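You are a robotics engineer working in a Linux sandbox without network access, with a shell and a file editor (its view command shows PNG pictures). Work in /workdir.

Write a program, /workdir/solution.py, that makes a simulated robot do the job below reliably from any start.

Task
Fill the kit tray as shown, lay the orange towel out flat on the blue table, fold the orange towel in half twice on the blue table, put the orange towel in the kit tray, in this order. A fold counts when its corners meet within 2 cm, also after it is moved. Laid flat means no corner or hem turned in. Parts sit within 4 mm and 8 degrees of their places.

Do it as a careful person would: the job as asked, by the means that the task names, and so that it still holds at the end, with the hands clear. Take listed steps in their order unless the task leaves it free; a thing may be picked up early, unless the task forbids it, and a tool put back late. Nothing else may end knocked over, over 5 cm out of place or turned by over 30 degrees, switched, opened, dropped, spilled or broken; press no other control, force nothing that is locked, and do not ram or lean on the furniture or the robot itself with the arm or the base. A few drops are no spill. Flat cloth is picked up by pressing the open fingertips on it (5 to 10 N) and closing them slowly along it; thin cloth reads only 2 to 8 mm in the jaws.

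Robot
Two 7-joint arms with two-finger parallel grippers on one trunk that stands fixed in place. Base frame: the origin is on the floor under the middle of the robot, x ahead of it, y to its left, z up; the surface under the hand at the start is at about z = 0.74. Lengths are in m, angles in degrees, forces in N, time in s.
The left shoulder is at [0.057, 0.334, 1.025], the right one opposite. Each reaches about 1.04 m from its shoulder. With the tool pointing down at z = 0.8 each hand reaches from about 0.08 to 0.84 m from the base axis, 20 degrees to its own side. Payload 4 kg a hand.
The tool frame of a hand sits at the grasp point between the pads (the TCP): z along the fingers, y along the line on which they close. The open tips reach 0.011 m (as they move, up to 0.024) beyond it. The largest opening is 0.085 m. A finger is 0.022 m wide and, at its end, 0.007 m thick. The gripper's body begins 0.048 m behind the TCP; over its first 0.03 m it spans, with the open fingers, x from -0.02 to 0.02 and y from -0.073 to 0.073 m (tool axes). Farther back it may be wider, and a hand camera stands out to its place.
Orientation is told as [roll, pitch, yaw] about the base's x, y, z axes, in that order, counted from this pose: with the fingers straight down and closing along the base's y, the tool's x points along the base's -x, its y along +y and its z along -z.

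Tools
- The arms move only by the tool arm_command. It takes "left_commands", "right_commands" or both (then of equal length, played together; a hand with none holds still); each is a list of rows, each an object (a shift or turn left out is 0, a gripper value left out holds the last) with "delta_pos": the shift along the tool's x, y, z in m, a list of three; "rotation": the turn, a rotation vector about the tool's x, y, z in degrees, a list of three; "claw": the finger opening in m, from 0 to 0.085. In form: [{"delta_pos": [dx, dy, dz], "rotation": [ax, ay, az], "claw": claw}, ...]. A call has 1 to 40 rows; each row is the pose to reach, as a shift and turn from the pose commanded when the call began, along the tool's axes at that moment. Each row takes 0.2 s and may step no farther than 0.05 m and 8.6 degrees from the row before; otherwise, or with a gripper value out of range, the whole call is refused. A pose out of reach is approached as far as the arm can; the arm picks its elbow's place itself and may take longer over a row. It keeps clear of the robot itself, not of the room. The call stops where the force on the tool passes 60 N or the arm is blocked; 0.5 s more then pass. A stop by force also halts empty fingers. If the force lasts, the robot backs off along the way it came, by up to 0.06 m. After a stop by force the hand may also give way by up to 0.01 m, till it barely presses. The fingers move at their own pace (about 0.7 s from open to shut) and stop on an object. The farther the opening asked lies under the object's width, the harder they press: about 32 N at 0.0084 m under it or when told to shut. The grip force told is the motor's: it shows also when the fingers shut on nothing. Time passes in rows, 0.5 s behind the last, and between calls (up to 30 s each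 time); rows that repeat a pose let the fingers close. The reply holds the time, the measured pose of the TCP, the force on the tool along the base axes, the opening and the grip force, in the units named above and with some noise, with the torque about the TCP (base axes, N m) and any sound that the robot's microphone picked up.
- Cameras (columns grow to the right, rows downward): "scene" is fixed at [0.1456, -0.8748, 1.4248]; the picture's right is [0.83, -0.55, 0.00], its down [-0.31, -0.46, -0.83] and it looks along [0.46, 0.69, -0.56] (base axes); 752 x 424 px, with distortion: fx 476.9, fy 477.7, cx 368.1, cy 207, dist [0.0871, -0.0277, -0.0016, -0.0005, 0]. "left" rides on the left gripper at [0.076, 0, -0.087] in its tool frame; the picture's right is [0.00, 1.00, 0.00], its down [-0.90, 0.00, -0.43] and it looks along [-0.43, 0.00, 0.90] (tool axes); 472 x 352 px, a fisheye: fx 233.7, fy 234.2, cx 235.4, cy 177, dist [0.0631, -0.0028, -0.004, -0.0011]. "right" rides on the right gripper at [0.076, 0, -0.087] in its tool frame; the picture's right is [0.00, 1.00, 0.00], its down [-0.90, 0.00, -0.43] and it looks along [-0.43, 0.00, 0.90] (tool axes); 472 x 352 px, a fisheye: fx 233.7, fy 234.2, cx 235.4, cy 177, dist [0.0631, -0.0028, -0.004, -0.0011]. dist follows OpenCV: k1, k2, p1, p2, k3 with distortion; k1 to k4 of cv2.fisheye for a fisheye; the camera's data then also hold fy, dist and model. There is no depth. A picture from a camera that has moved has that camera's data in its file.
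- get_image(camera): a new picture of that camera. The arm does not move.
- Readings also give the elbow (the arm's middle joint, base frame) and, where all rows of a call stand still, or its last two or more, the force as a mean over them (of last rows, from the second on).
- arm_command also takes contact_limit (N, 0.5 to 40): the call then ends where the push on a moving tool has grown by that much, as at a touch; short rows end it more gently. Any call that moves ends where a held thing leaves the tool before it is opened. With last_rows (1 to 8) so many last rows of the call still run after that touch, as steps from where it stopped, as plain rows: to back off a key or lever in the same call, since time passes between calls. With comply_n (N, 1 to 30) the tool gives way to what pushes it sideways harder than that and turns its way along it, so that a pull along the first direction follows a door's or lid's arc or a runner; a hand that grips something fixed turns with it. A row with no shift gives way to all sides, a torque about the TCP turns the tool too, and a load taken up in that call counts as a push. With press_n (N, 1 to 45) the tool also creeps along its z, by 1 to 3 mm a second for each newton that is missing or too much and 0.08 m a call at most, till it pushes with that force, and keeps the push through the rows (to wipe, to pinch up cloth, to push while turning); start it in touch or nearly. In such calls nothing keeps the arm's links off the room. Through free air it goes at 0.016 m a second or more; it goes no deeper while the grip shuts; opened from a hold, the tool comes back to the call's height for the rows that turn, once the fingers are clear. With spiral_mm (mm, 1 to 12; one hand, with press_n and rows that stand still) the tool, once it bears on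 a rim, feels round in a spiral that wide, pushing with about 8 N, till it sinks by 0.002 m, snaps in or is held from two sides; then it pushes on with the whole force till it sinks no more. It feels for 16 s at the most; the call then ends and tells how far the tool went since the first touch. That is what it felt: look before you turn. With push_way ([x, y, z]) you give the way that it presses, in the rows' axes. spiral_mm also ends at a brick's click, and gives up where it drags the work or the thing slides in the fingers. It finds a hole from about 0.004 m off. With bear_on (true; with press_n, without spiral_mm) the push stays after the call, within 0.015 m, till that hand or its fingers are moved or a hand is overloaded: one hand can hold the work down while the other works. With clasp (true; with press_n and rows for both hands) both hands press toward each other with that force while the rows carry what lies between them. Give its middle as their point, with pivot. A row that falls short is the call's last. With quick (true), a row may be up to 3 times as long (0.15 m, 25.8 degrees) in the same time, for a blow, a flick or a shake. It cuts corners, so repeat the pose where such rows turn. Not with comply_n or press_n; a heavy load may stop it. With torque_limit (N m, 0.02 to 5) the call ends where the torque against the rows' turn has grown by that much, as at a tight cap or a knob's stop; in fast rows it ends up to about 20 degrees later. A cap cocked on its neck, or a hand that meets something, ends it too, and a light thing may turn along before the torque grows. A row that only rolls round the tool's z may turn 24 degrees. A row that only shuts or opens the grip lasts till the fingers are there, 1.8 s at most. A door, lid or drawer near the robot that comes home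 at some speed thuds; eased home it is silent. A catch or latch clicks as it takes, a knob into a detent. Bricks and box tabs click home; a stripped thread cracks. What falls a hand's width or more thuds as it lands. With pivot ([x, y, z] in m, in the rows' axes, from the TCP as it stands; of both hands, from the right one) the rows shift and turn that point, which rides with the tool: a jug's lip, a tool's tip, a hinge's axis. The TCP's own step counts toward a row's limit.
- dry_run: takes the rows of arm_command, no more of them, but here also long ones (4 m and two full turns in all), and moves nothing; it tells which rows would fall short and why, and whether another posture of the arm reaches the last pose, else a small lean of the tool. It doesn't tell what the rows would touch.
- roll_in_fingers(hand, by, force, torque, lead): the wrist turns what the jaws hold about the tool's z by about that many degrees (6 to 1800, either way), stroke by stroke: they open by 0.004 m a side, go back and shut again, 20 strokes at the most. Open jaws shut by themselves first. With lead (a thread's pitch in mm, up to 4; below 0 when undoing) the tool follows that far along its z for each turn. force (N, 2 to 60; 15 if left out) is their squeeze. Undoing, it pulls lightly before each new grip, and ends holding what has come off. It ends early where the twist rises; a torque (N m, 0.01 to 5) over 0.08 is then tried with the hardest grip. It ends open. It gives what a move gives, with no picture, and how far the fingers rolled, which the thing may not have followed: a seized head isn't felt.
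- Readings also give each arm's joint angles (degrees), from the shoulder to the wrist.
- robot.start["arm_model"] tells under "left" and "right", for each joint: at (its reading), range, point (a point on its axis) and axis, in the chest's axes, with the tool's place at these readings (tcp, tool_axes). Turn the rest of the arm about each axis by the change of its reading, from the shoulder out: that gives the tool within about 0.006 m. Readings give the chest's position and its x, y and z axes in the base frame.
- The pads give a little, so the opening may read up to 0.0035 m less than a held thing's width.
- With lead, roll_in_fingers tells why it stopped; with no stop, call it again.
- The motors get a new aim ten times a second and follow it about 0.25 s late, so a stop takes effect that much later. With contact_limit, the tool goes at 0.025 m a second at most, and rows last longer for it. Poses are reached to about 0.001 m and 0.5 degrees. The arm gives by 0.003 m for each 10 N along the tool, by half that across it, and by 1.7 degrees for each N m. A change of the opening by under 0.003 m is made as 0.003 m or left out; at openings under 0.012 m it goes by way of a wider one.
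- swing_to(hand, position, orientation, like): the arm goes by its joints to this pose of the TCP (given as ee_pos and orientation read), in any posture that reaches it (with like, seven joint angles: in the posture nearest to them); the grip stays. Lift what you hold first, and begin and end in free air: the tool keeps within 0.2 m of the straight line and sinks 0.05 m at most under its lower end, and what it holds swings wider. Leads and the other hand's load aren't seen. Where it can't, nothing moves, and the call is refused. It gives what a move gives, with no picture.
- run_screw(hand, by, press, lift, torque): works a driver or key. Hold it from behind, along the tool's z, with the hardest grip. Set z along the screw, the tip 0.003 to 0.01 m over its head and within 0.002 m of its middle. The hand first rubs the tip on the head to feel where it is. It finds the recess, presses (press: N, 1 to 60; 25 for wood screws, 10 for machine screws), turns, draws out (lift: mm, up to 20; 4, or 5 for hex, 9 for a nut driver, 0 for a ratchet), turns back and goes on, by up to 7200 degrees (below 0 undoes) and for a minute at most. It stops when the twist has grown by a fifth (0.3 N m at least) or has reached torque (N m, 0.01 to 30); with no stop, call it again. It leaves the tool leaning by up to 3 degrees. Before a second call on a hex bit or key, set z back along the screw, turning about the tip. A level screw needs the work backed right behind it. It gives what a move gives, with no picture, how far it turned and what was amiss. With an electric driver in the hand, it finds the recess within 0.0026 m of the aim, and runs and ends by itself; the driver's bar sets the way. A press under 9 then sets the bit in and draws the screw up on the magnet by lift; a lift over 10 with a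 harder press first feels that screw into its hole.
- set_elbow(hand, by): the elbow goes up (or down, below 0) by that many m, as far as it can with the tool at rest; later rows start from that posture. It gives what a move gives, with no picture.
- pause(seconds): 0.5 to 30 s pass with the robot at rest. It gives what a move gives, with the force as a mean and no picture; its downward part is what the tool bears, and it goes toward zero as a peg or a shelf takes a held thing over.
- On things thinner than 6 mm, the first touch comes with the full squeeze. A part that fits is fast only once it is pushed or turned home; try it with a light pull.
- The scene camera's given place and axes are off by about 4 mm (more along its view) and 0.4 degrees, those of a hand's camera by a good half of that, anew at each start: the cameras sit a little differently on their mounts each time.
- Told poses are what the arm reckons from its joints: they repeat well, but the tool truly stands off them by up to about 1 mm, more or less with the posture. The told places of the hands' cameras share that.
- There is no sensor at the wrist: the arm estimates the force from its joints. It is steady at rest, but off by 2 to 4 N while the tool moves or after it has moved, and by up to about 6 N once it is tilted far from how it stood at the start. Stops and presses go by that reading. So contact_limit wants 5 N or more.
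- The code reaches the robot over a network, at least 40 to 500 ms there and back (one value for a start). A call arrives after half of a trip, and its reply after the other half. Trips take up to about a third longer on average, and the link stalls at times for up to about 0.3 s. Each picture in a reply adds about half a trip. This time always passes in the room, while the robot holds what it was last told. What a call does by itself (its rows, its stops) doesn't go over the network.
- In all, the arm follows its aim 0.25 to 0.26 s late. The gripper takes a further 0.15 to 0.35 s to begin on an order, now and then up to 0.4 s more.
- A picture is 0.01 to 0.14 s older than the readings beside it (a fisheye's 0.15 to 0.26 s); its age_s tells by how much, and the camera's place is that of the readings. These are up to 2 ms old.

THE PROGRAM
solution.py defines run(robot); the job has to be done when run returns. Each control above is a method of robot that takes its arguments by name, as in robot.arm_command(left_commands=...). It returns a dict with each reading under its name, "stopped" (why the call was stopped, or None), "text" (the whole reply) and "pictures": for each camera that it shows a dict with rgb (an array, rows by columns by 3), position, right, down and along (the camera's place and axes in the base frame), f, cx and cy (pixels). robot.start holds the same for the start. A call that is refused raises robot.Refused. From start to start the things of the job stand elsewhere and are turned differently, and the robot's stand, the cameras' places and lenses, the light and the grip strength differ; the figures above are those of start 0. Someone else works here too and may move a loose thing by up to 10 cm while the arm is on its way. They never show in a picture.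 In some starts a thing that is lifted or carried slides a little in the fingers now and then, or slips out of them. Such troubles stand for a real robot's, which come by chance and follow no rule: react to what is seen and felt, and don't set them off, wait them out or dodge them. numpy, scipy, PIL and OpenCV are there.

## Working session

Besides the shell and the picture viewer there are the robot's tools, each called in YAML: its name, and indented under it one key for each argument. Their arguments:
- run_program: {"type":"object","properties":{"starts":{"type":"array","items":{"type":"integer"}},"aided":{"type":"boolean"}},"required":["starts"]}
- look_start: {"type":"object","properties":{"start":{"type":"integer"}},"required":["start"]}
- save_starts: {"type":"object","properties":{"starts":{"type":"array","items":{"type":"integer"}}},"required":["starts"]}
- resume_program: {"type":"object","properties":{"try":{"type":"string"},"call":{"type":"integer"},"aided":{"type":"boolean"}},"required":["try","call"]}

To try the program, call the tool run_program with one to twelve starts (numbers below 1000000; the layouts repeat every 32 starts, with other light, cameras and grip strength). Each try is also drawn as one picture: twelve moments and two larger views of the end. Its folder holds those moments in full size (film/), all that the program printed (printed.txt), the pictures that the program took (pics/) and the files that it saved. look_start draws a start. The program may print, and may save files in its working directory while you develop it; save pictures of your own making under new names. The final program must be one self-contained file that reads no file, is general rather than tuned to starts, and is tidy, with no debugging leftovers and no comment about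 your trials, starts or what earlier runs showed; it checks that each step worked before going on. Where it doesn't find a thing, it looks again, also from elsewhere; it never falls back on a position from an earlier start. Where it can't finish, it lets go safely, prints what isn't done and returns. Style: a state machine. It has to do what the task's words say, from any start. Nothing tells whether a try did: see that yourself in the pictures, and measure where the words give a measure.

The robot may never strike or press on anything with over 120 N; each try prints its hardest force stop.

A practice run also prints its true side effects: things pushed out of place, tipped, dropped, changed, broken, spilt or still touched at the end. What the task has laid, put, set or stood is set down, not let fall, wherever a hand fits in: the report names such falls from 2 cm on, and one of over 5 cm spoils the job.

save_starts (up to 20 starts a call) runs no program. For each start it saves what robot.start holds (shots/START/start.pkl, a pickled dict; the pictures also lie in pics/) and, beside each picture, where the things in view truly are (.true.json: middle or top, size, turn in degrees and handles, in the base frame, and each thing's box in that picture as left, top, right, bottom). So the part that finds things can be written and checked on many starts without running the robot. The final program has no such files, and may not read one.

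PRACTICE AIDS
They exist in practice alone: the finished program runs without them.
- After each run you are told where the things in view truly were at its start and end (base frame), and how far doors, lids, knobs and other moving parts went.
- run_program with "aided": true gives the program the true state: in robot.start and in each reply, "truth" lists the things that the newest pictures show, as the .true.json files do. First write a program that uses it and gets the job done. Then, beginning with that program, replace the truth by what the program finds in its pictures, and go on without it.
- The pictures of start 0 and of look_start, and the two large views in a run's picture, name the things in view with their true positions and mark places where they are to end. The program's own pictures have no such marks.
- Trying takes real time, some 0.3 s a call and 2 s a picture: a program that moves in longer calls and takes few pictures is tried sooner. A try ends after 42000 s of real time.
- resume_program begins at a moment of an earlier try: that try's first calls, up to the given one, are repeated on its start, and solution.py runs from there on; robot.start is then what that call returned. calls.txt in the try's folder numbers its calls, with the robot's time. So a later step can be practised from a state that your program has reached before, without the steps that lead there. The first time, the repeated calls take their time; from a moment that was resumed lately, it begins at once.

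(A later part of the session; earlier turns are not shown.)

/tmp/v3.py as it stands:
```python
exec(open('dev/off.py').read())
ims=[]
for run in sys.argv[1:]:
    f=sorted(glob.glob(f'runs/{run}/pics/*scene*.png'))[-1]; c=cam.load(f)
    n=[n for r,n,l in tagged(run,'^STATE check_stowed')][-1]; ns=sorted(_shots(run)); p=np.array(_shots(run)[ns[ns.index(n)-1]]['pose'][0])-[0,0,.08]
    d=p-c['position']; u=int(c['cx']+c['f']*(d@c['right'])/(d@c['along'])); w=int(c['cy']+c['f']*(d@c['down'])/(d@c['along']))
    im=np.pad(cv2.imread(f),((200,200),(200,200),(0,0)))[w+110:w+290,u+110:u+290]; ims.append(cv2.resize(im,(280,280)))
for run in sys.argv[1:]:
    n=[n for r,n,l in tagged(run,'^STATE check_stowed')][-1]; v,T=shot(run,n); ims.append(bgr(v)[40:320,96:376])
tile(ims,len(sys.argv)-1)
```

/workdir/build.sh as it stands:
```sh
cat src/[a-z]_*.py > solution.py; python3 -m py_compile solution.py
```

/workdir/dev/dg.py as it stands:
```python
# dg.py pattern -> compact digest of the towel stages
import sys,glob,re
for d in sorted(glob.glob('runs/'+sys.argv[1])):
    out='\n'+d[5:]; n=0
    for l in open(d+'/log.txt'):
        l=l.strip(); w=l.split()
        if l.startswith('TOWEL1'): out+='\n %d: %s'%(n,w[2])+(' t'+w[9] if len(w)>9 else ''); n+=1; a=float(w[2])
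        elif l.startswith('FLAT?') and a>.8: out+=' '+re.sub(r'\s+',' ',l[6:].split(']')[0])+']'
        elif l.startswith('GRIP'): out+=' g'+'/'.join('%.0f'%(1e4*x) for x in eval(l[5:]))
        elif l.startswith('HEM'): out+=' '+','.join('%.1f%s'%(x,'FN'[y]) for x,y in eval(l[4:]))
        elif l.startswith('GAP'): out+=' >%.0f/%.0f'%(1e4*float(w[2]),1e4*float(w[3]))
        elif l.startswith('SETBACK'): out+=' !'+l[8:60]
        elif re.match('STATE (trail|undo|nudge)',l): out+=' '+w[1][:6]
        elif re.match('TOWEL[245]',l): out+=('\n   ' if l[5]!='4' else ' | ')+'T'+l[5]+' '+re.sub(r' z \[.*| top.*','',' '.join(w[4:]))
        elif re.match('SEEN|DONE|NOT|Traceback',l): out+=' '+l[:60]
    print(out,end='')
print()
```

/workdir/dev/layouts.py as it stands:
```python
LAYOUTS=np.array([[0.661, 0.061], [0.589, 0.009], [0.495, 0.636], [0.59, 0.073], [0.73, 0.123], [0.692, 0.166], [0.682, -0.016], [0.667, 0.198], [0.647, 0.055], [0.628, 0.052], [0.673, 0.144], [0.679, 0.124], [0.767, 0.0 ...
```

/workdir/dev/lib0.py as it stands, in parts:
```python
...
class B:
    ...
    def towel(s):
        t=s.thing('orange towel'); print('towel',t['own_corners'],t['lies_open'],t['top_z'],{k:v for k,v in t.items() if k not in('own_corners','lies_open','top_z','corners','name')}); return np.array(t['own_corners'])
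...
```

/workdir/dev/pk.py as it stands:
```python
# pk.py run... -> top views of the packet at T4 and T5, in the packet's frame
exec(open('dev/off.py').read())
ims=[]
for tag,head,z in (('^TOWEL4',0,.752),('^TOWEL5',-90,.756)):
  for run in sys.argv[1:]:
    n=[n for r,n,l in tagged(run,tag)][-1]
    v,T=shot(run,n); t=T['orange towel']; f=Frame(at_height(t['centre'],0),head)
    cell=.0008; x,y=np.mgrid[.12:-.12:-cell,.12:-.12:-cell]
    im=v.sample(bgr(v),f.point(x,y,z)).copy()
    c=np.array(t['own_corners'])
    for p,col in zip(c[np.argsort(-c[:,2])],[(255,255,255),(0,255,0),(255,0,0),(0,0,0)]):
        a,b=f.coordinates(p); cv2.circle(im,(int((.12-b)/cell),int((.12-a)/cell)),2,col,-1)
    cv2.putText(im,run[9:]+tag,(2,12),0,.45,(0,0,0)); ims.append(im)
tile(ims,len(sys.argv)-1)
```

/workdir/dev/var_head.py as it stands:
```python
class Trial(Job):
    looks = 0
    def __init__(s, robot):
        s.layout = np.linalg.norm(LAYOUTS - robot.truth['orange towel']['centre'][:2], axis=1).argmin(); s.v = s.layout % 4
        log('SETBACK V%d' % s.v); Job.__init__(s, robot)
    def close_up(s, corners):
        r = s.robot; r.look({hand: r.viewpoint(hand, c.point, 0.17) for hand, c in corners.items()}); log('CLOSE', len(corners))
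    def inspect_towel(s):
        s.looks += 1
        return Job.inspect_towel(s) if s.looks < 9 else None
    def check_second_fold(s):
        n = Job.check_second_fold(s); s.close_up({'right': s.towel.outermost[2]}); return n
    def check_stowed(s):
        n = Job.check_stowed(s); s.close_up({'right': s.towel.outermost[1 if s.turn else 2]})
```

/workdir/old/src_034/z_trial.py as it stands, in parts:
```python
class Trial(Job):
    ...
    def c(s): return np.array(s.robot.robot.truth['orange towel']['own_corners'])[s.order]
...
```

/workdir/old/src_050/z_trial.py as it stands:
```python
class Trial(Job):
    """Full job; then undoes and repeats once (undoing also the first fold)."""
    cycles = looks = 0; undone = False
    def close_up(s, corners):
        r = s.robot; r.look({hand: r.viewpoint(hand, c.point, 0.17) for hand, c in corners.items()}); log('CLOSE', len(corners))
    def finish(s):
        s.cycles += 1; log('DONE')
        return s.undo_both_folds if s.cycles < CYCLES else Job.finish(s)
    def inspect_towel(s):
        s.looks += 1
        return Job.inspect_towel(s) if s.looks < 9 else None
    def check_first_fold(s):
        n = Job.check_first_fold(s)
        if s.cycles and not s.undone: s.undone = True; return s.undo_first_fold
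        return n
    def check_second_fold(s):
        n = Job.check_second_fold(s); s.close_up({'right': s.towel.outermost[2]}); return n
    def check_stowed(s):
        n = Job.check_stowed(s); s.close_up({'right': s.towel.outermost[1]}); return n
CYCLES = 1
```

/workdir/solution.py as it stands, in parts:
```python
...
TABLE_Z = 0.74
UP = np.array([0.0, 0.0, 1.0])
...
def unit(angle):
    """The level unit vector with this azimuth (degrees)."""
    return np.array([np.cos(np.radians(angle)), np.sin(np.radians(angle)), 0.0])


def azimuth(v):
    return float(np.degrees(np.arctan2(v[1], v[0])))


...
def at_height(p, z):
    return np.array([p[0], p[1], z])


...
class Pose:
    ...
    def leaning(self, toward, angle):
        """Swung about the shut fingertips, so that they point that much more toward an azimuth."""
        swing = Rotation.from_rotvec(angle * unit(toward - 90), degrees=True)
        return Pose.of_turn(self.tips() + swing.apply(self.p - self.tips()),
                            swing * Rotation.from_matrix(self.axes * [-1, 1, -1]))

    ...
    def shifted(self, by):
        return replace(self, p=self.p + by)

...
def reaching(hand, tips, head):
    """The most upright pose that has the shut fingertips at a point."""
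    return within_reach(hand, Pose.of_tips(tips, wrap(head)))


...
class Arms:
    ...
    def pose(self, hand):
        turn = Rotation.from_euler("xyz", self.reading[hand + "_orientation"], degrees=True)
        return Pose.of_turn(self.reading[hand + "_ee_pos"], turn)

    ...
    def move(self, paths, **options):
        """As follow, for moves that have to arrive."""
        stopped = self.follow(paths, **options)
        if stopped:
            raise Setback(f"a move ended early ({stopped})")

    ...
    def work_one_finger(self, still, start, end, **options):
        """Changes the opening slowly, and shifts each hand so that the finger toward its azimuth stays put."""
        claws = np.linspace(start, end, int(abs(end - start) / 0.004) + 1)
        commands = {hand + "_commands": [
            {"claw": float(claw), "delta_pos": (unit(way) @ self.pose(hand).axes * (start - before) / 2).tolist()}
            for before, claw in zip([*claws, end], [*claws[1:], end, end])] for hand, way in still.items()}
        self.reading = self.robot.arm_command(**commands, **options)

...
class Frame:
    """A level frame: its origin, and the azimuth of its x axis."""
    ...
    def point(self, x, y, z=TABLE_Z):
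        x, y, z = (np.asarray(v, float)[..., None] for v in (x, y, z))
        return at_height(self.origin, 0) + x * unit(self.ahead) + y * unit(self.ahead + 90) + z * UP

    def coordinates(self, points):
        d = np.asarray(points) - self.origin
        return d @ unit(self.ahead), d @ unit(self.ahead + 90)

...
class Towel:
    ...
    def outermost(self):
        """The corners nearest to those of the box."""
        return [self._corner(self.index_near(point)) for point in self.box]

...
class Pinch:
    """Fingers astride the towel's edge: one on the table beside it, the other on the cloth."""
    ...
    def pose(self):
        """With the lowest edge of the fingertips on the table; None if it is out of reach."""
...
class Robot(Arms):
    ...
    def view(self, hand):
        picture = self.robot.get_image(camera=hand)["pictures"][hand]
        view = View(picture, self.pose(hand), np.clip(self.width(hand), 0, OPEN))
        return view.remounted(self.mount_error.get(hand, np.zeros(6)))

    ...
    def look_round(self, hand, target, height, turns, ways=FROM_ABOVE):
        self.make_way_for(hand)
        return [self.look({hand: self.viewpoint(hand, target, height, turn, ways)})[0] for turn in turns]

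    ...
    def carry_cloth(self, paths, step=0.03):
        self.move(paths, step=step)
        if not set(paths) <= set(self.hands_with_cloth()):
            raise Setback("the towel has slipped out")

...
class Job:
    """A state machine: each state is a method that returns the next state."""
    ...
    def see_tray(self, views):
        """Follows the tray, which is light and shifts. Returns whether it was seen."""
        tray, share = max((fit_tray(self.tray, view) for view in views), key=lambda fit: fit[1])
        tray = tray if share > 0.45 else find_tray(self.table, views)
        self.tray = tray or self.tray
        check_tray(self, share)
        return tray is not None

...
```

run_program:
  starts: [91,92,93,94,95,96,97,99,100,101,102,104]
  aided: true

```text
start 91: the program ran to its end; ended at 690 s after 314 calls; force stops 0; side effects: none; picture: runs/053_start91/film.png
truly, at the start (base frame, m): gloss bottle middle [0.526, 0.003, 0.798], turned -28.0 degrees; rain repellent bottle middle [0.54, 0.327, 0.783], turned -66.0 degrees; scent vial middle [0.693, 0.419, 0.773], turned 64.0 degrees; wax pot middle [0.636, 0.338, 0.764], turned -132.0 degrees; applicator block middle [0.468, 0.2, 0.766], turned -153.0 degrees; orange towel middle [0.683, 0.106, 0.76], its own corners [[0.719, 0.189, 0.743], [0.781, 0.057, 0.747], [0.699, -0.025, 0.743], [0.564, 0.206, 0.743]], 34% lying open; blue table top [0.794, -0.06, 0.74], turned -90.0 degrees; kit tray top [0.595, -0.395, 0.744], turned -90.0 degrees
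truly, at the end (base frame, m): gloss bottle middle [0.753, -0.297, 0.806], turned -58.0 degrees; rain repellent bottle middle [0.753, -0.344, 0.791], turned -51.0 degrees; scent vial middle [0.753, -0.385, 0.781], turned 57.0 degrees; wax pot middle [0.753, -0.438, 0.772], turned 102.0 degrees; applicator block middle [0.754, -0.494, 0.774], turned 90.0 degrees; orange towel middle [0.602, -0.388, 0.755], its own corners [[0.535, -0.466, 0.768], [0.529, -0.474, 0.747], [0.521, -0.473, 0.75], [0.519, -0.469, 0.756]], 26% lying open; blue table top [0.794, -0.06, 0.74], turned -90.0 degrees; kit tray top [0.596, -0.394, 0.744], turned -90.0 degrees; kit tray middle [0.631, -0.394, 0.756], turned -90.0 degrees; folded t-shirt middle [0.665, 0.928, 0.769], turned -89.0 degrees; folded t-shirt middle [0.661, 0.918, 0.749], turned -91.0 degrees

start 92: the program ran to its end; ended at 675 s after 299 calls; force stops 0; side effects: none; picture: runs/053_start92/film.png
truly, at the start (base frame, m): gloss bottle middle [0.461, 0.426, 0.798], turned 125.0 degrees; rain repellent bottle middle [0.447, 0.243, 0.783], turned -98.0 degrees; scent vial middle [0.53, 0.344, 0.773], turned 124.0 degrees; wax pot middle [0.439, 0.157, 0.764], turned -13.0 degrees; applicator block middle [0.824, 0.368, 0.766], turned 116.0 degrees; orange towel middle [0.633, 0.089, 0.76], its own corners [[0.681, 0.133, 0.743], [0.698, -0.002, 0.748], [0.614, -0.042, 0.757], [0.573, 0.249, 0.743]], 34% lying open; blue table top [0.744, -0.11, 0.74], turned -90.0 degrees; kit tray top [0.545, -0.445, 0.744], turned -90.0 degrees; kit tray middle [0.58, -0.445, 0.756], turned -90.0 degrees
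truly, at the end (base frame, m): gloss bottle middle [0.702, -0.345, 0.806], turned 65.0 degrees; rain repellent bottle middle [0.703, -0.392, 0.791], turned -83.0 degrees; scent vial middle [0.703, -0.433, 0.781], turned 154.0 degrees; wax pot middle [0.703, -0.486, 0.772], turned -117.0 degrees; applicator block middle [0.704, -0.542, 0.774], turned -89.0 degrees; orange towel middle [0.538, -0.431, 0.756], its own corners [[0.62, -0.5, 0.769], [0.63, -0.501, 0.747], [0.619, -0.511, 0.751], [0.611, -0.513, 0.757]], 26% lying open; blue table top [0.744, -0.11, 0.74], turned -90.0 degrees; kit tray top [0.546, -0.443, 0.744], turned -90.0 degrees; kit tray middle [0.581, -0.443, 0.756], turned -90.0 degrees; folded t-shirt middle [0.615, 0.878, 0.769], turned -89.0 degrees; folded t-shirt middle [0.611, 0.868, 0.749], turned -91.0 degrees; leaflet middle [0.96, -0.438, 0.873], turned -88.0 degrees

start 93: the program ran to its end; ended at 723 s after 350 calls; force stops 0; side effects: none; picture: runs/053_start93/film.png
truly, at the start (base frame, m): gloss bottle middle [0.516, 0.237, 0.798], turned -63.0 degrees; rain repellent bottle middle [0.785, 0.267, 0.783], turned 2.0 degrees; scent vial middle [0.703, 0.244, 0.773], turned -43.0 degrees; wax pot middle [0.489, 0.338, 0.764], turned -160.0 degrees; applicator block middle [0.426, 0.124, 0.766], turned 84.0 degrees; orange towel middle [0.612, 0.015, 0.759], its own corners [[0.654, 0.09, 0.743], [0.7, -0.051, 0.747], [0.602, -0.12, 0.743], [0.517, 0.12, 0.743]], 35% lying open; blue table top [0.744, -0.16, 0.74], turned -90.0 degrees; kit tray top [0.545, -0.495, 0.744], turned -90.0 degrees
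truly, at the end (base frame, m): gloss bottle middle [0.703, -0.401, 0.806], turned -106.0 degrees; rain repellent bottle middle [0.703, -0.449, 0.791], turned -169.0 degrees; scent vial middle [0.702, -0.49, 0.781], turned 163.0 degrees; wax pot middle [0.702, -0.54, 0.772], turned -176.0 degrees; applicator block middle [0.702, -0.598, 0.774], turned -90.0 degrees; orange towel middle [0.556, -0.496, 0.76], its own corners [[0.489, -0.561, 0.778], [0.484, -0.561, 0.747], [0.478, -0.558, 0.754], [0.471, -0.557, 0.761]], 25% lying open; blue table top [0.744, -0.16, 0.74], turned -90.0 degrees; kit tray top [0.545, -0.496, 0.744], turned -90.0 degrees; kit tray middle [0.58, -0.496, 0.756], turned -90.0 degrees; folded t-shirt middle [0.615, 0.828, 0.769], turned -89.0 degrees; folded t-shirt middle [0.611, 0.818, 0.749], turned -91.0 degrees; leaflet middle [0.886, -0.529, 0.873], turned -97.0 degrees

start 94: the program ran to its end; ended at 890 s after 370 calls; force stops 0; side effects: none; picture: runs/053_start94/film.png
truly, at the start (base frame, m): gloss bottle middle [0.481, 0.415, 0.798], turned -141.0 degrees; rain repellent bottle middle [0.749, 0.392, 0.783], turned 88.0 degrees; scent vial middle [0.486, 0.116, 0.773], turned -105.0 degrees; wax pot middle [0.693, 0.278, 0.764], turned 45.0 degrees; applicator block middle [0.472, 0.219, 0.766], turned -138.0 degrees; orange towel middle [0.66, 0.089, 0.76], its own corners [[0.702, 0.175, 0.743], [0.758, 0.038, 0.744], [0.669, -0.053, 0.756], [0.548, 0.218, 0.743]], 35% lying open; blue table top [0.794, -0.06, 0.74], turned -90.0 degrees; kit tray top [0.595, -0.395, 0.744], turned -90.0 degrees
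truly, at the end (base frame, m): gloss bottle middle [0.752, -0.298, 0.806], turned 166.0 degrees; rain repellent bottle middle [0.754, -0.345, 0.791], turned 66.0 degrees; scent vial middle [0.754, -0.386, 0.781], turned -72.0 degrees; wax pot middle [0.754, -0.439, 0.772], turned -75.0 degrees; applicator block middle [0.754, -0.495, 0.774], turned 90.0 degrees; orange towel middle [0.585, -0.383, 0.758], its own corners [[0.664, -0.452, 0.771], [0.653, -0.453, 0.747], [0.653, -0.465, 0.748], [0.664, -0.453, 0.754]], 25% lying open; blue table top [0.794, -0.06, 0.74], turned -90.0 degrees; kit tray top [0.596, -0.395, 0.744], turned -90.0 degrees; kit tray middle [0.631, -0.395, 0.756], turned -90.0 degrees; leaflet middle [1.017, -0.382, 0.873], turned -78.0 degrees; folded t-shirt middle [0.665, 0.928, 0.769], turned -89.0 degrees; folded t-shirt middle [0.661, 0.918, 0.749], turned -91.0 degrees

start 95: the program ran to its end; ended at 739 s after 317 calls; force stops 0; side effects: none; picture: runs/053_start95/film.png
truly, at the start (base frame, m): gloss bottle middle [0.482, 0.274, 0.798], turned -113.0 degrees; rain repellent bottle middle [0.544, 0.25, 0.783], turned -94.0 degrees; scent vial middle [0.67, 0.206, 0.773], turned 12.0 degrees; wax pot middle [0.44, 0.11, 0.764], turned -68.0 degrees; applicator block middle [0.566, 0.393, 0.766], turned 18.0 degrees; orange towel middle [0.643, -0.006, 0.76], its own corners [[0.689, 0.038, 0.743], [0.708, -0.099, 0.745], [0.626, -0.136, 0.757], [0.574, 0.157, 0.743]], 35% lying open; blue table top [0.744, -0.16, 0.74], turned -90.0 degrees; kit tray top [0.545, -0.495, 0.744], turned -90.0 degrees; kit tray middle [0.58, -0.495, 0.756], turned -90.0 degrees
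truly, at the end (base frame, m): gloss bottle middle [0.706, -0.407, 0.806], turned 171.0 degrees; rain repellent bottle middle [0.705, -0.454, 0.791], turned -51.0 degrees; scent vial middle [0.703, -0.496, 0.781], turned -135.0 degrees; wax pot middle [0.701, -0.547, 0.772], turned -175.0 degrees; applicator block middle [0.701, -0.603, 0.774], turned -92.0 degrees; orange towel middle [0.561, -0.5, 0.757], its own corners [[0.476, -0.57, 0.773], [0.478, -0.572, 0.747], [0.468, -0.558, 0.748], [0.468, -0.56, 0.755]], 26% lying open; blue table top [0.744, -0.16, 0.74], turned -90.0 degrees; kit tray top [0.546, -0.5, 0.744], turned -91.0 degrees; kit tray middle [0.581, -0.501, 0.756], turned -91.0 degrees; folded t-shirt middle [0.615, 0.828, 0.769], turned -89.0 degrees; folded t-shirt middle [0.611, 0.818, 0.749], turned -91.0 degrees

start 96: the program ran to its end; ended at 794 s after 349 calls; force stops 0; side effects: none; picture: runs/053_start96/film.png
truly, at the start (base frame, m): gloss bottle middle [0.771, 0.319, 0.798], turned 16.0 degrees; rain repellent bottle middle [0.522, 0.451, 0.783], turned 104.0 degrees; scent vial middle [0.456, -0.041, 0.773], turned 102.0 degrees; wax pot middle [0.582, 0.357, 0.764], turned 113.0 degrees; applicator block middle [0.687, 0.208, 0.766], turned -104.0 degrees; orange towel middle [0.661, 0.061, 0.76], its own corners [[0.711, 0.133, 0.743], [0.746, -0.009, 0.748], [0.653, -0.071, 0.743], [0.568, 0.214, 0.743]], 36% lying open; blue table top [0.744, -0.11, 0.74], turned -90.0 degrees; kit tray top [0.545, -0.445, 0.744], turned -90.0 degrees; kit tray middle [0.58, -0.445, 0.756], turned -90.0 degrees
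truly, at the end (base frame, m): gloss bottle middle [0.702, -0.348, 0.806], turned -64.0 degrees; rain repellent bottle middle [0.701, -0.396, 0.791], turned -80.0 degrees; scent vial middle [0.702, -0.437, 0.781], turned -18.0 degrees; wax pot middle [0.702, -0.487, 0.772], turned -23.0 degrees; applicator block middle [0.702, -0.544, 0.774], turned 90.0 degrees; orange towel middle [0.536, -0.434, 0.758], its own corners [[0.613, -0.5, 0.77], [0.607, -0.507, 0.747], [0.608, -0.515, 0.75], [0.607, -0.514, 0.757]], 25% lying open; blue table top [0.744, -0.11, 0.74], turned -90.0 degrees; kit tray top [0.545, -0.445, 0.744], turned -90.0 degrees; kit tray middle [0.58, -0.445, 0.756], turned -90.0 degrees; leaflet middle [0.888, -0.408, 0.873], turned -94.0 degrees; folded t-shirt middle [0.615, 0.878, 0.769], turned -89.0 degrees; folded t-shirt middle [0.611, 0.868, 0.749], turned -91.0 degrees

start 97: the program ran to its end; ended at 698 s after 300 calls; force stops 0; side effects: none; picture: runs/053_start97/film.png
truly, at the start (base frame, m): gloss bottle middle [0.679, 0.176, 0.798], turned -85.0 degrees; rain repellent bottle middle [0.47, 0.203, 0.783], turned 141.0 degrees; scent vial middle [0.654, 0.234, 0.773], turned 0.0 degrees; wax pot middle [0.427, 0.044, 0.764], turned -146.0 degrees; applicator block middle [0.468, 0.277, 0.766], turned 45.0 degrees; orange towel middle [0.589, 0.009, 0.759], its own corners [[0.638, 0.081, 0.744], [0.676, -0.061, 0.744], [0.561, -0.133, 0.752], [0.501, 0.169, 0.743]], 37% lying open; blue table top [0.744, -0.16, 0.74], turned -90.0 degrees; kit tray top [0.545, -0.495, 0.744], turned -90.0 degrees; kit tray middle [0.58, -0.495, 0.756], turned -90.0 degrees
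truly, at the end (base frame, m): gloss bottle middle [0.702, -0.399, 0.806], turned -145.0 degrees; rain repellent bottle middle [0.702, -0.447, 0.791], turned 6.0 degrees; scent vial middle [0.702, -0.488, 0.781], turned -158.0 degrees; wax pot middle [0.702, -0.539, 0.772], turned 138.0 degrees; applicator block middle [0.702, -0.595, 0.774], turned -90.0 degrees; orange towel middle [0.556, -0.486, 0.759], its own corners [[0.492, -0.573, 0.761], [0.488, -0.554, 0.747], [0.475, -0.558, 0.747], [0.478, -0.57, 0.755]], 26% lying open; blue table top [0.744, -0.16, 0.74], turned -90.0 degrees; kit tray top [0.545, -0.495, 0.744], turned -90.0 degrees; kit tray middle [0.58, -0.495, 0.756], turned -90.0 degrees; folded t-shirt middle [0.615, 0.828, 0.769], turned -89.0 degrees; folded t-shirt middle [0.611, 0.818, 0.749], turned -91.0 degrees

start 99: the program ran to its end; ended at 731 s after 312 calls; force stops 0; side effects: none; picture: runs/053_start99/film.png
truly, at the start (base frame, m): gloss bottle middle [0.448, 0.126, 0.798], turned 71.0 degrees; rain repellent bottle middle [0.419, 0.006, 0.783], turned 79.0 degrees; scent vial middle [0.717, 0.179, 0.773], turned -67.0 degrees; wax pot middle [0.499, 0.312, 0.764], turned 93.0 degrees; applicator block middle [0.456, 0.218, 0.766], turned -31.0 degrees; orange towel middle [0.59, 0.073, 0.76], its own corners [[0.64, 0.145, 0.743], [0.676, 0.006, 0.746], [0.58, -0.06, 0.743], [0.502, 0.189, 0.743]], 35% lying open; blue table top [0.744, -0.11, 0.74], turned -90.0 degrees; kit tray top [0.545, -0.445, 0.744], turned -90.0 degrees; kit tray middle [0.58, -0.445, 0.756], turned -90.0 degrees
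truly, at the end (base frame, m): gloss bottle middle [0.702, -0.348, 0.806], turned 25.0 degrees; rain repellent bottle middle [0.702, -0.396, 0.791], turned 86.0 degrees; scent vial middle [0.702, -0.437, 0.781], turned -17.0 degrees; wax pot middle [0.702, -0.489, 0.772], turned 78.0 degrees; applicator block middle [0.702, -0.544, 0.774], turned -90.0 degrees; orange towel middle [0.557, -0.444, 0.758], its own corners [[0.479, -0.512, 0.775], [0.483, -0.516, 0.747], [0.472, -0.507, 0.749], [0.47, -0.51, 0.757]], 25% lying open; blue table top [0.744, -0.11, 0.74], turned -90.0 degrees; kit tray top [0.545, -0.445, 0.744], turned -90.0 degrees; kit tray middle [0.58, -0.445, 0.756], turned -90.0 degrees; folded t-shirt middle [0.615, 0.878, 0.769], turned -89.0 degrees; folded t-shirt middle [0.611, 0.868, 0.749], turned -91.0 degrees

start 100: the program ran to its end; ended at 871 s after 351 calls; force stops 0; side effects: none; picture: runs/053_start100/film.png
truly, at the start (base frame, m): gloss bottle middle [0.597, 0.397, 0.798], turned 3.0 degrees; rain repellent bottle middle [0.498, 0.238, 0.783], turned 148.0 degrees; scent vial middle [0.601, 0.303, 0.773], turned 68.0 degrees; wax pot middle [0.727, 0.473, 0.764], turned 43.0 degrees; applicator block middle [0.527, 0.39, 0.766], turned 10.0 degrees; orange towel middle [0.73, 0.123, 0.76], its own corners [[0.767, 0.205, 0.743], [0.826, 0.071, 0.745], [0.745, -0.007, 0.743], [0.608, 0.215, 0.743]], 34% lying open; blue table top [0.794, -0.06, 0.74], turned -90.0 degrees; kit tray top [0.595, -0.395, 0.744], turned -90.0 degrees
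truly, at the end (base frame, m): gloss bottle middle [0.753, -0.298, 0.806], turned -56.0 degrees; rain repellent bottle middle [0.753, -0.346, 0.791], turned 178.0 degrees; scent vial middle [0.752, -0.386, 0.781], turned 60.0 degrees; wax pot middle [0.752, -0.438, 0.772], turned -115.0 degrees; applicator block middle [0.752, -0.494, 0.774], turned -90.0 degrees; orange towel middle [0.593, -0.385, 0.757], its own corners [[0.66, -0.456, 0.769], [0.671, -0.464, 0.747], [0.671, -0.472, 0.752], [0.656, -0.469, 0.764]], 26% lying open; blue table top [0.794, -0.06, 0.74], turned -90.0 degrees; kit tray top [0.595, -0.395, 0.744], turned -90.0 degrees; kit tray middle [0.63, -0.395, 0.756], turned -90.0 degrees; leaflet middle [0.938, -0.45, 0.873], turned -92.0 degrees; folded t-shirt middle [0.665, 0.928, 0.769], turned -89.0 degrees; folded t-shirt middle [0.661, 0.918, 0.749], turned -91.0 degrees

start 101: the program ran to its end; ended at 846 s after 370 calls; force stops 0; side effects: none; picture: runs/053_start101/film.png
truly, at the start (base frame, m): gloss bottle middle [0.48, 0.34, 0.798], turned 25.0 degrees; rain repellent bottle middle [0.743, 0.313, 0.783], turned 75.0 degrees; scent vial middle [0.49, 0.25, 0.773], turned -20.0 degrees; wax pot middle [0.689, 0.424, 0.764], turned -15.0 degrees; applicator block middle [0.74, 0.513, 0.766], turned 105.0 degrees; orange towel middle [0.692, 0.166, 0.76], its own corners [[0.737, 0.238, 0.743], [0.777, 0.097, 0.747], [0.676, 0.033, 0.743], [0.598, 0.279, 0.743]], 35% lying open; blue table top [0.794, -0.01, 0.74], turned -90.0 degrees; kit tray top [0.595, -0.345, 0.744], turned -90.0 degrees; kit tray middle [0.63, -0.345, 0.756], turned -90.0 degrees
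truly, at the end (base frame, m): gloss bottle middle [0.759, -0.244, 0.806], turned -35.0 degrees; rain repellent bottle middle [0.757, -0.292, 0.791], turned 83.0 degrees; scent vial middle [0.758, -0.333, 0.781], turned -5.0 degrees; wax pot middle [0.756, -0.385, 0.772], turned -42.0 degrees; applicator block middle [0.757, -0.442, 0.774], turned -91.0 degrees; orange towel middle [0.61, -0.337, 0.756], its own corners [[0.537, -0.409, 0.766], [0.53, -0.41, 0.747], [0.523, -0.408, 0.751], [0.523, -0.409, 0.757]], 25% lying open; blue table top [0.794, -0.01, 0.74], turned -90.0 degrees; kit tray top [0.6, -0.339, 0.744], turned -91.0 degrees; kit tray middle [0.635, -0.34, 0.756], turned -91.0 degrees; folded t-shirt middle [0.665, 0.978, 0.769], turned -89.0 degrees; folded t-shirt middle [0.661, 0.968, 0.749], turned -91.0 degrees

start 102: the program ran to its end; ended at 680 s after 316 calls; force stops 0; side effects: none; picture: runs/053_start102/film.png
truly, at the start (base frame, m): gloss bottle middle [0.622, 0.216, 0.798], turned -87.0 degrees; rain repellent bottle middle [0.456, 0.188, 0.783], turned 14.0 degrees; scent vial middle [0.698, 0.316, 0.773], turned -123.0 degrees; wax pot middle [0.479, 0.0, 0.764], turned -100.0 degrees; applicator block middle [0.493, 0.34, 0.766], turned -6.0 degrees; orange towel middle [0.682, -0.016, 0.759], its own corners [[0.718, 0.059, 0.743], [0.77, -0.082, 0.743], [0.681, -0.147, 0.743], [0.583, 0.133, 0.743]], 36% lying open; blue table top [0.794, -0.16, 0.74], turned -90.0 degrees; kit tray top [0.595, -0.495, 0.744], turned -90.0 degrees; folded t-shirt middle [0.665, 0.828, 0.769], turned -89.0 degrees; folded t-shirt middle [0.661, 0.818, 0.749], turned -91.0 degrees; kit tray middle [0.63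, -0.495, 0.756], turned -90.0 degrees
truly, at the end (base frame, m): gloss bottle middle [0.762, -0.397, 0.806], turned -133.0 degrees; rain repellent bottle middle [0.762, -0.445, 0.791], turned 14.0 degrees; scent vial middle [0.761, -0.485, 0.781], turned -137.0 degrees; wax pot middle [0.761, -0.538, 0.772], turned 154.0 degrees; applicator block middle [0.76, -0.595, 0.774], turned -91.0 degrees; orange towel middle [0.601, -0.479, 0.757], its own corners [[0.671, -0.554, 0.767], [0.675, -0.557, 0.747], [0.669, -0.564, 0.748], [0.662, -0.566, 0.756]], 25% lying open; blue table top [0.794, -0.16, 0.74], turned -90.0 degrees; kit tray top [0.604, -0.492, 0.744], turned -91.0 degrees; kit tray middle [0.639, -0.493, 0.756], turned -91.0 degrees; leaflet middle [0.965, -0.527, 0.873], turned -91.0 degrees; folded t-shirt middle [0.665, 0.828, 0.769], turned -89.0 degrees; folded t-shirt middle [0.661, 0.818, 0.749], turned -91.0 degrees

start 104: the program ran to its end; ended at 647 s after 300 calls; force stops 0; side effects: none; picture: runs/053_start104/film.png
truly, at the start (base frame, m): gloss bottle middle [0.502, 0.279, 0.798], turned 49.0 degrees; rain repellent bottle middle [0.43, 0.351, 0.783], turned 128.0 degrees; scent vial middle [0.435, -0.001, 0.773], turned -130.0 degrees; wax pot middle [0.428, 0.185, 0.764], turned 45.0 degrees; applicator block middle [0.713, 0.226, 0.766], turned -174.0 degrees; orange towel middle [0.647, 0.055, 0.76], its own corners [[0.697, 0.145, 0.745], [0.744, 0.004, 0.743], [0.683, -0.071, 0.743], [0.518, 0.176, 0.743]], 35% lying open; blue table top [0.744, -0.11, 0.74], turned -90.0 degrees; kit tray top [0.545, -0.445, 0.744], turned -90.0 degrees
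truly, at the end (base frame, m): gloss bottle middle [0.703, -0.348, 0.806], turned -12.0 degrees; rain repellent bottle middle [0.702, -0.394, 0.791], turned 162.0 degrees; scent vial middle [0.703, -0.437, 0.781], turned 96.0 degrees; wax pot middle [0.703, -0.489, 0.772], turned -74.0 degrees; applicator block middle [0.702, -0.544, 0.774], turned 90.0 degrees; orange towel middle [0.543, -0.438, 0.757], its own corners [[0.623, -0.498, 0.768], [0.627, -0.503, 0.747], [0.617, -0.512, 0.748], [0.617, -0.513, 0.756]], 26% lying open; blue table top [0.744, -0.11, 0.74], turned -90.0 degrees; kit tray top [0.546, -0.444, 0.744], turned -90.0 degrees; kit tray middle [0.581, -0.444, 0.756], turned -90.0 degrees; leaflet middle [0.929, -0.386, 0.873], turned -108.0 degrees; folded t-shirt middle [0.615, 0.878, 0.769], turned -89.0 degrees; folded t-shirt middle [0.611, 0.868, 0.749], turned -91.0 degrees
```

```bash
cd /workdir && python3 dev/dg.py "053_*"
```

```text
053_start100 !V0
 0: 0.32 t76 3.6N,8.2F g60/32 >48/32
 1: 0.95 t10 [324 332 340 342] 1.5N,3.5F g44/32 >44/32
 2: 0.97 t10 [341 335 343 342] g44/36
   T2 357 176 L (5 -14) R (-2 -3) g76 | T4 180 174 (3 -10) (4 -9) (7 -6) MAX 11 g108
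   T5 190 180 (-4 -13) (11 -16) (11 -8) MAX 19
053_start101 !V1 !the wax pot has moved
 0: 0.34 t73 3.8N,8.5F g59/33 >50/33
 1: 0.98 t16 [332 317 341 344] 3.3F,4.5N g26/40 >26/40
 2: 1.00 t10 [346 343 343 343] g43/33
   T2 361 181 L (4 -16) R (-4 -3) g73 | T4 181 175 (7 -13) (5 -12) (10 -9) MAX 15 g132
   T5 180 186 (0 -14) (-1 -14) (1 -7) MAX 14
053_start102 !V2
 0: 0.35 t76 3.8N,9.1F g41/27 >41/24
 1: 0.97 t13 [341 334 338 344] g44/27
   T2 361 176 L (-2 -17) R (-3 -1) g82 | T4 183 180 (-2 -12) (2 -7) (4 -5) MAX 12 g119
   T5 191 181 (-9 -12) (-2 -10) (4 -3) MAX 16
053_start104 !V0
 0: 0.34 t76 4.9N,10.8F g39/33 >39/27
 1: 0.96 t12 [342 332 339 342] g39/36
   T2 361 176 L (1 -15) R (-3 -1) g108 | T4 181 177 (1 -12) (4 -9) (7 -8) MAX 12 g108
   T5 190 188 (-9 -14) (-8 -13) (3 -6) MAX 16
053_start91 !V3
 0: 0.33 t75 4.4N,9.3F g45/32 >45/29
 1: 0.97 t10 [336 338 340 342] g48/32
   T2 359 178 L (7 -11) R (-3 -5) g83 | T4 177 175 (5 -11) (6 -12) (9 -8) MAX 13 g128
   T5 185 183 (2 -16) (6 -14) (8 -6) MAX 16
053_start92 !V0
 0: 0.33 t75 4.4N,10.2F g43/27 >43/23
 1: 0.97 t12 [342 335 338 342] g39/27
   T2 360 177 L (2 -16) R (-3 -3) g86 | T4 183 177 (2 -10) (-1 -9) (2 -7) MAX 10 g125
   T5 182 187 (-10 -12) (-2 -11) (10 -2) MAX 22
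053_start93 !V1 !the applicator block does not go into its pocket
 0: 0.34 t73 4.1N,8.5F g52/40 >48/32
 1: 0.97 t10 [339 338 341 344] g44/40
   T2 361 176 L (4 -13) R (-1 -3) g124 | T4 184 177 (8 -15) (13 -9) (15 -7) MAX 17 g128
   T5 176 187 (-6 -18) (-4 -11) (-0 -5) MAX 18
053_start94 !V2 !the gloss bottle does not go into its pocket !the applicator block has moved
 0: 0.34 t78 4.9N,9.7F g47/53 >43/28
 1: 0.99 t9 [342 338 340 344] g56/31
   T2 362 179 L (5 -21) R (-3 -5) g77 | T4 181 182 (9 -1) (3 -10) (6 -5) MAX 11 g127
   T5 186 186 (-0 -1) (-12 -12) (-11 0) MAX 17
053_start95 !V3
 0: 0.34 t75 3.7N,9.5F g43/31 >43/25
 1: 0.97 t12 [342 333 343 340] g40/28
   T2 363 176 L (1 -20) R (-5 -4) g77 | T4 180 181 (-2 -5) (-1 -7) (3 -3) MAX 7 g121
   T5 183 185 (-9 -9) (-11 -9) (2 2) MAX 17
053_start96 !V0
 0: 0.35 t76 4.5N,10.3F g43/37 >43/31
 1: 0.97 t11 [343 332 341 344] g43/28
   T2 361 176 L (0 -17) R (-4 -3) g87 | T4 181 177 (2 -12) (-0 -11) (4 -9) MAX 12 g112
   T5 182 179 (-7 -13) (-6 -14) (-7 -6) MAX 16
053_start97 !V1
 0: 0.35 t78 3.8N,8.0F g46/30 >46/30
 1: 0.98 t8 [341 334 338 344] g46/34
   T2 359 176 L (1 -18) R (-7 -5) g80 | T4 180 175 (3 -9) (-4 -13) (3 -8) MAX 14 g106
   T5 181 187 (-5 -14) (-17 -15) (-19 -2) MAX 23
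053_start99 !V3 !the rain repellent bottle does not go into its pocke
 0: 0.34 t75 4.3N,9.0F g44/32 >44/32
 1: 0.98 t10 [343 332 341 344] g48/27
   T2 363 180 L (6 -18) R (-3 -5) g95 | T4 185 178 (7 -9) (11 -4) (14 1) MAX 14 g128
   T5 179 188 (-2 -9) (-5 -7) (4 4) MAX 14
```

```bash
cd /workdir
rm -f view/a.png; python3 dev/pk.py 052_start80 052_start84 052_start88 052_start83; cp view/a.png /tmp/p1.png; python3 /tmp/v3.py 052_start80 052_start84 052_start88 052_start83; python3 -c "
import cv2,numpy as np
a=cv2.imread('/tmp/p1.png')[300:]; b=cv2.imread('view/a.png'); cv2.imwrite('view/a.png',np.vstack([b,cv2.resize(a,(1120,280))]))"
```

```text
(no output)
```

View /workdir/view/a.png

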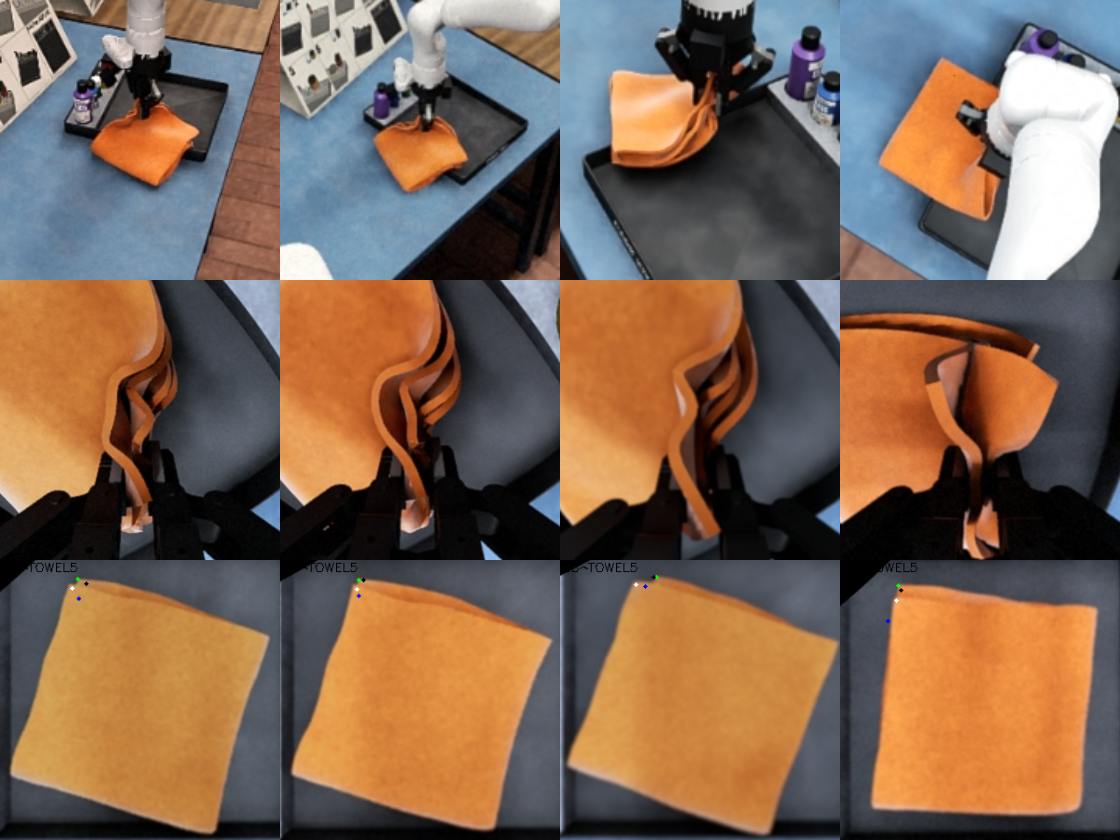

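```bash
cd /workdir && cat > dev/stow5_var.py <<'E'
    relaid = False
    def check_stowed(s):
        Job.check_stowed(s)
        if s.relaid: return None
        s.relaid = True
        robot, hand = s.robot, 'right'; c = s.towel.outermost[1 if s.turn else 2]; inward = azimuth(s.towel.box.mean(0) - c.point)
        pinch = Pinch(hand, c.point, inward, inward - 90, opening=.082, gap=0.004, slope=8)
        robot.pinch([pinch], press=12, least_width=0.008)
        robot.carry_cloth({hand: [reaching(hand, at_height(robot.pose(hand).tips(), TABLE_Z + .045), pinch.head)]}, step=0.018)
        robot.work_one_finger({hand: inward}, 0.012, pinch.opening)
        robot.move({hand: [robot.pose(hand).shifted(0.08 * UP)]}, step=0.02)
        return s.check_stowed
    def stow_towel(self):
        robot, hand, box, v = self.robot, "right", self.towel.box, self.v
        self.see_tray(robot.look_round(hand, self.tray.point(-0.08, self.variation), 0.3, (0,)))
        drag = v != 2; self.turn = 0 if drag else -90; H = (.045, .029, .045, .035)[v]
        packet = Frame(box.mean(0), azimuth(box[0] - box[1]) - 90); bed = Frame(self.tray.bed_middle, self.tray.ahead + self.turn)
        inward = packet.ahead + 135
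        pinch = Pinch(hand, self.towel.outermost[2].point, inward, inward - 90, opening=.082, gap=0.004, slope=8)
        robot.pinch([pinch], press=12, least_width=0.008)
        tips = robot.pose(hand).tips(); L = .17
        x, y = packet.coordinates(tips); head = bed.ahead + 45 + 18 * drag
        over = lambda along, height: bed.point(x, y, TABLE_Z + height) + (along + .008) * unit(bed.ahead + 135)
        if drag:
            on = lambda dy, h, dx=-.005: reaching(hand, bed.point(x + dx, y + dy, TABLE_Z + h), head)
            first = [reaching(hand, tips + .02 * UP, pinch.head), on(.26, .05), on(.19, .075), on(.12, .07)]
            second = [on(.02, .06), on(0.005, H)]
            if v == 1: second = [on(0, .06), on(-.02, H, .005), on(.005, H)]
            if v == 3: second[1] = second[1].leaning(head - 90, 25)
        else:
            second = [reaching(hand, over(a, h), head) for a, h in [(L - .007, L + .09), (L - .007, L + .015), (0, H)]]
            first = [reaching(hand, tips + .7 * L * unit(inward) + .25 * UP, pinch.head)] + second[:1] * 2
        robot.carry_cloth({hand: first}, step=0.018)
        robot.carry_cloth({hand: second}, step=0.018)
        robot.view(hand)
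        robot.work_one_finger({hand: head + 90}, 0.012, pinch.opening)
        robot.view(hand)
        robot.move({hand: [robot.pose(hand).shifted(0.08 * UP)]}, step=0.02)
        return self.check_stowed
E
cat dev/layouts.py dev/var_head.py dev/stow5_var.py > src/z_trial.py; sh build.sh; python3 -c "
import os; os.chdir('/tmp'); exec(open('/workdir/solution.py').read())"
```

```text
(no output)
```

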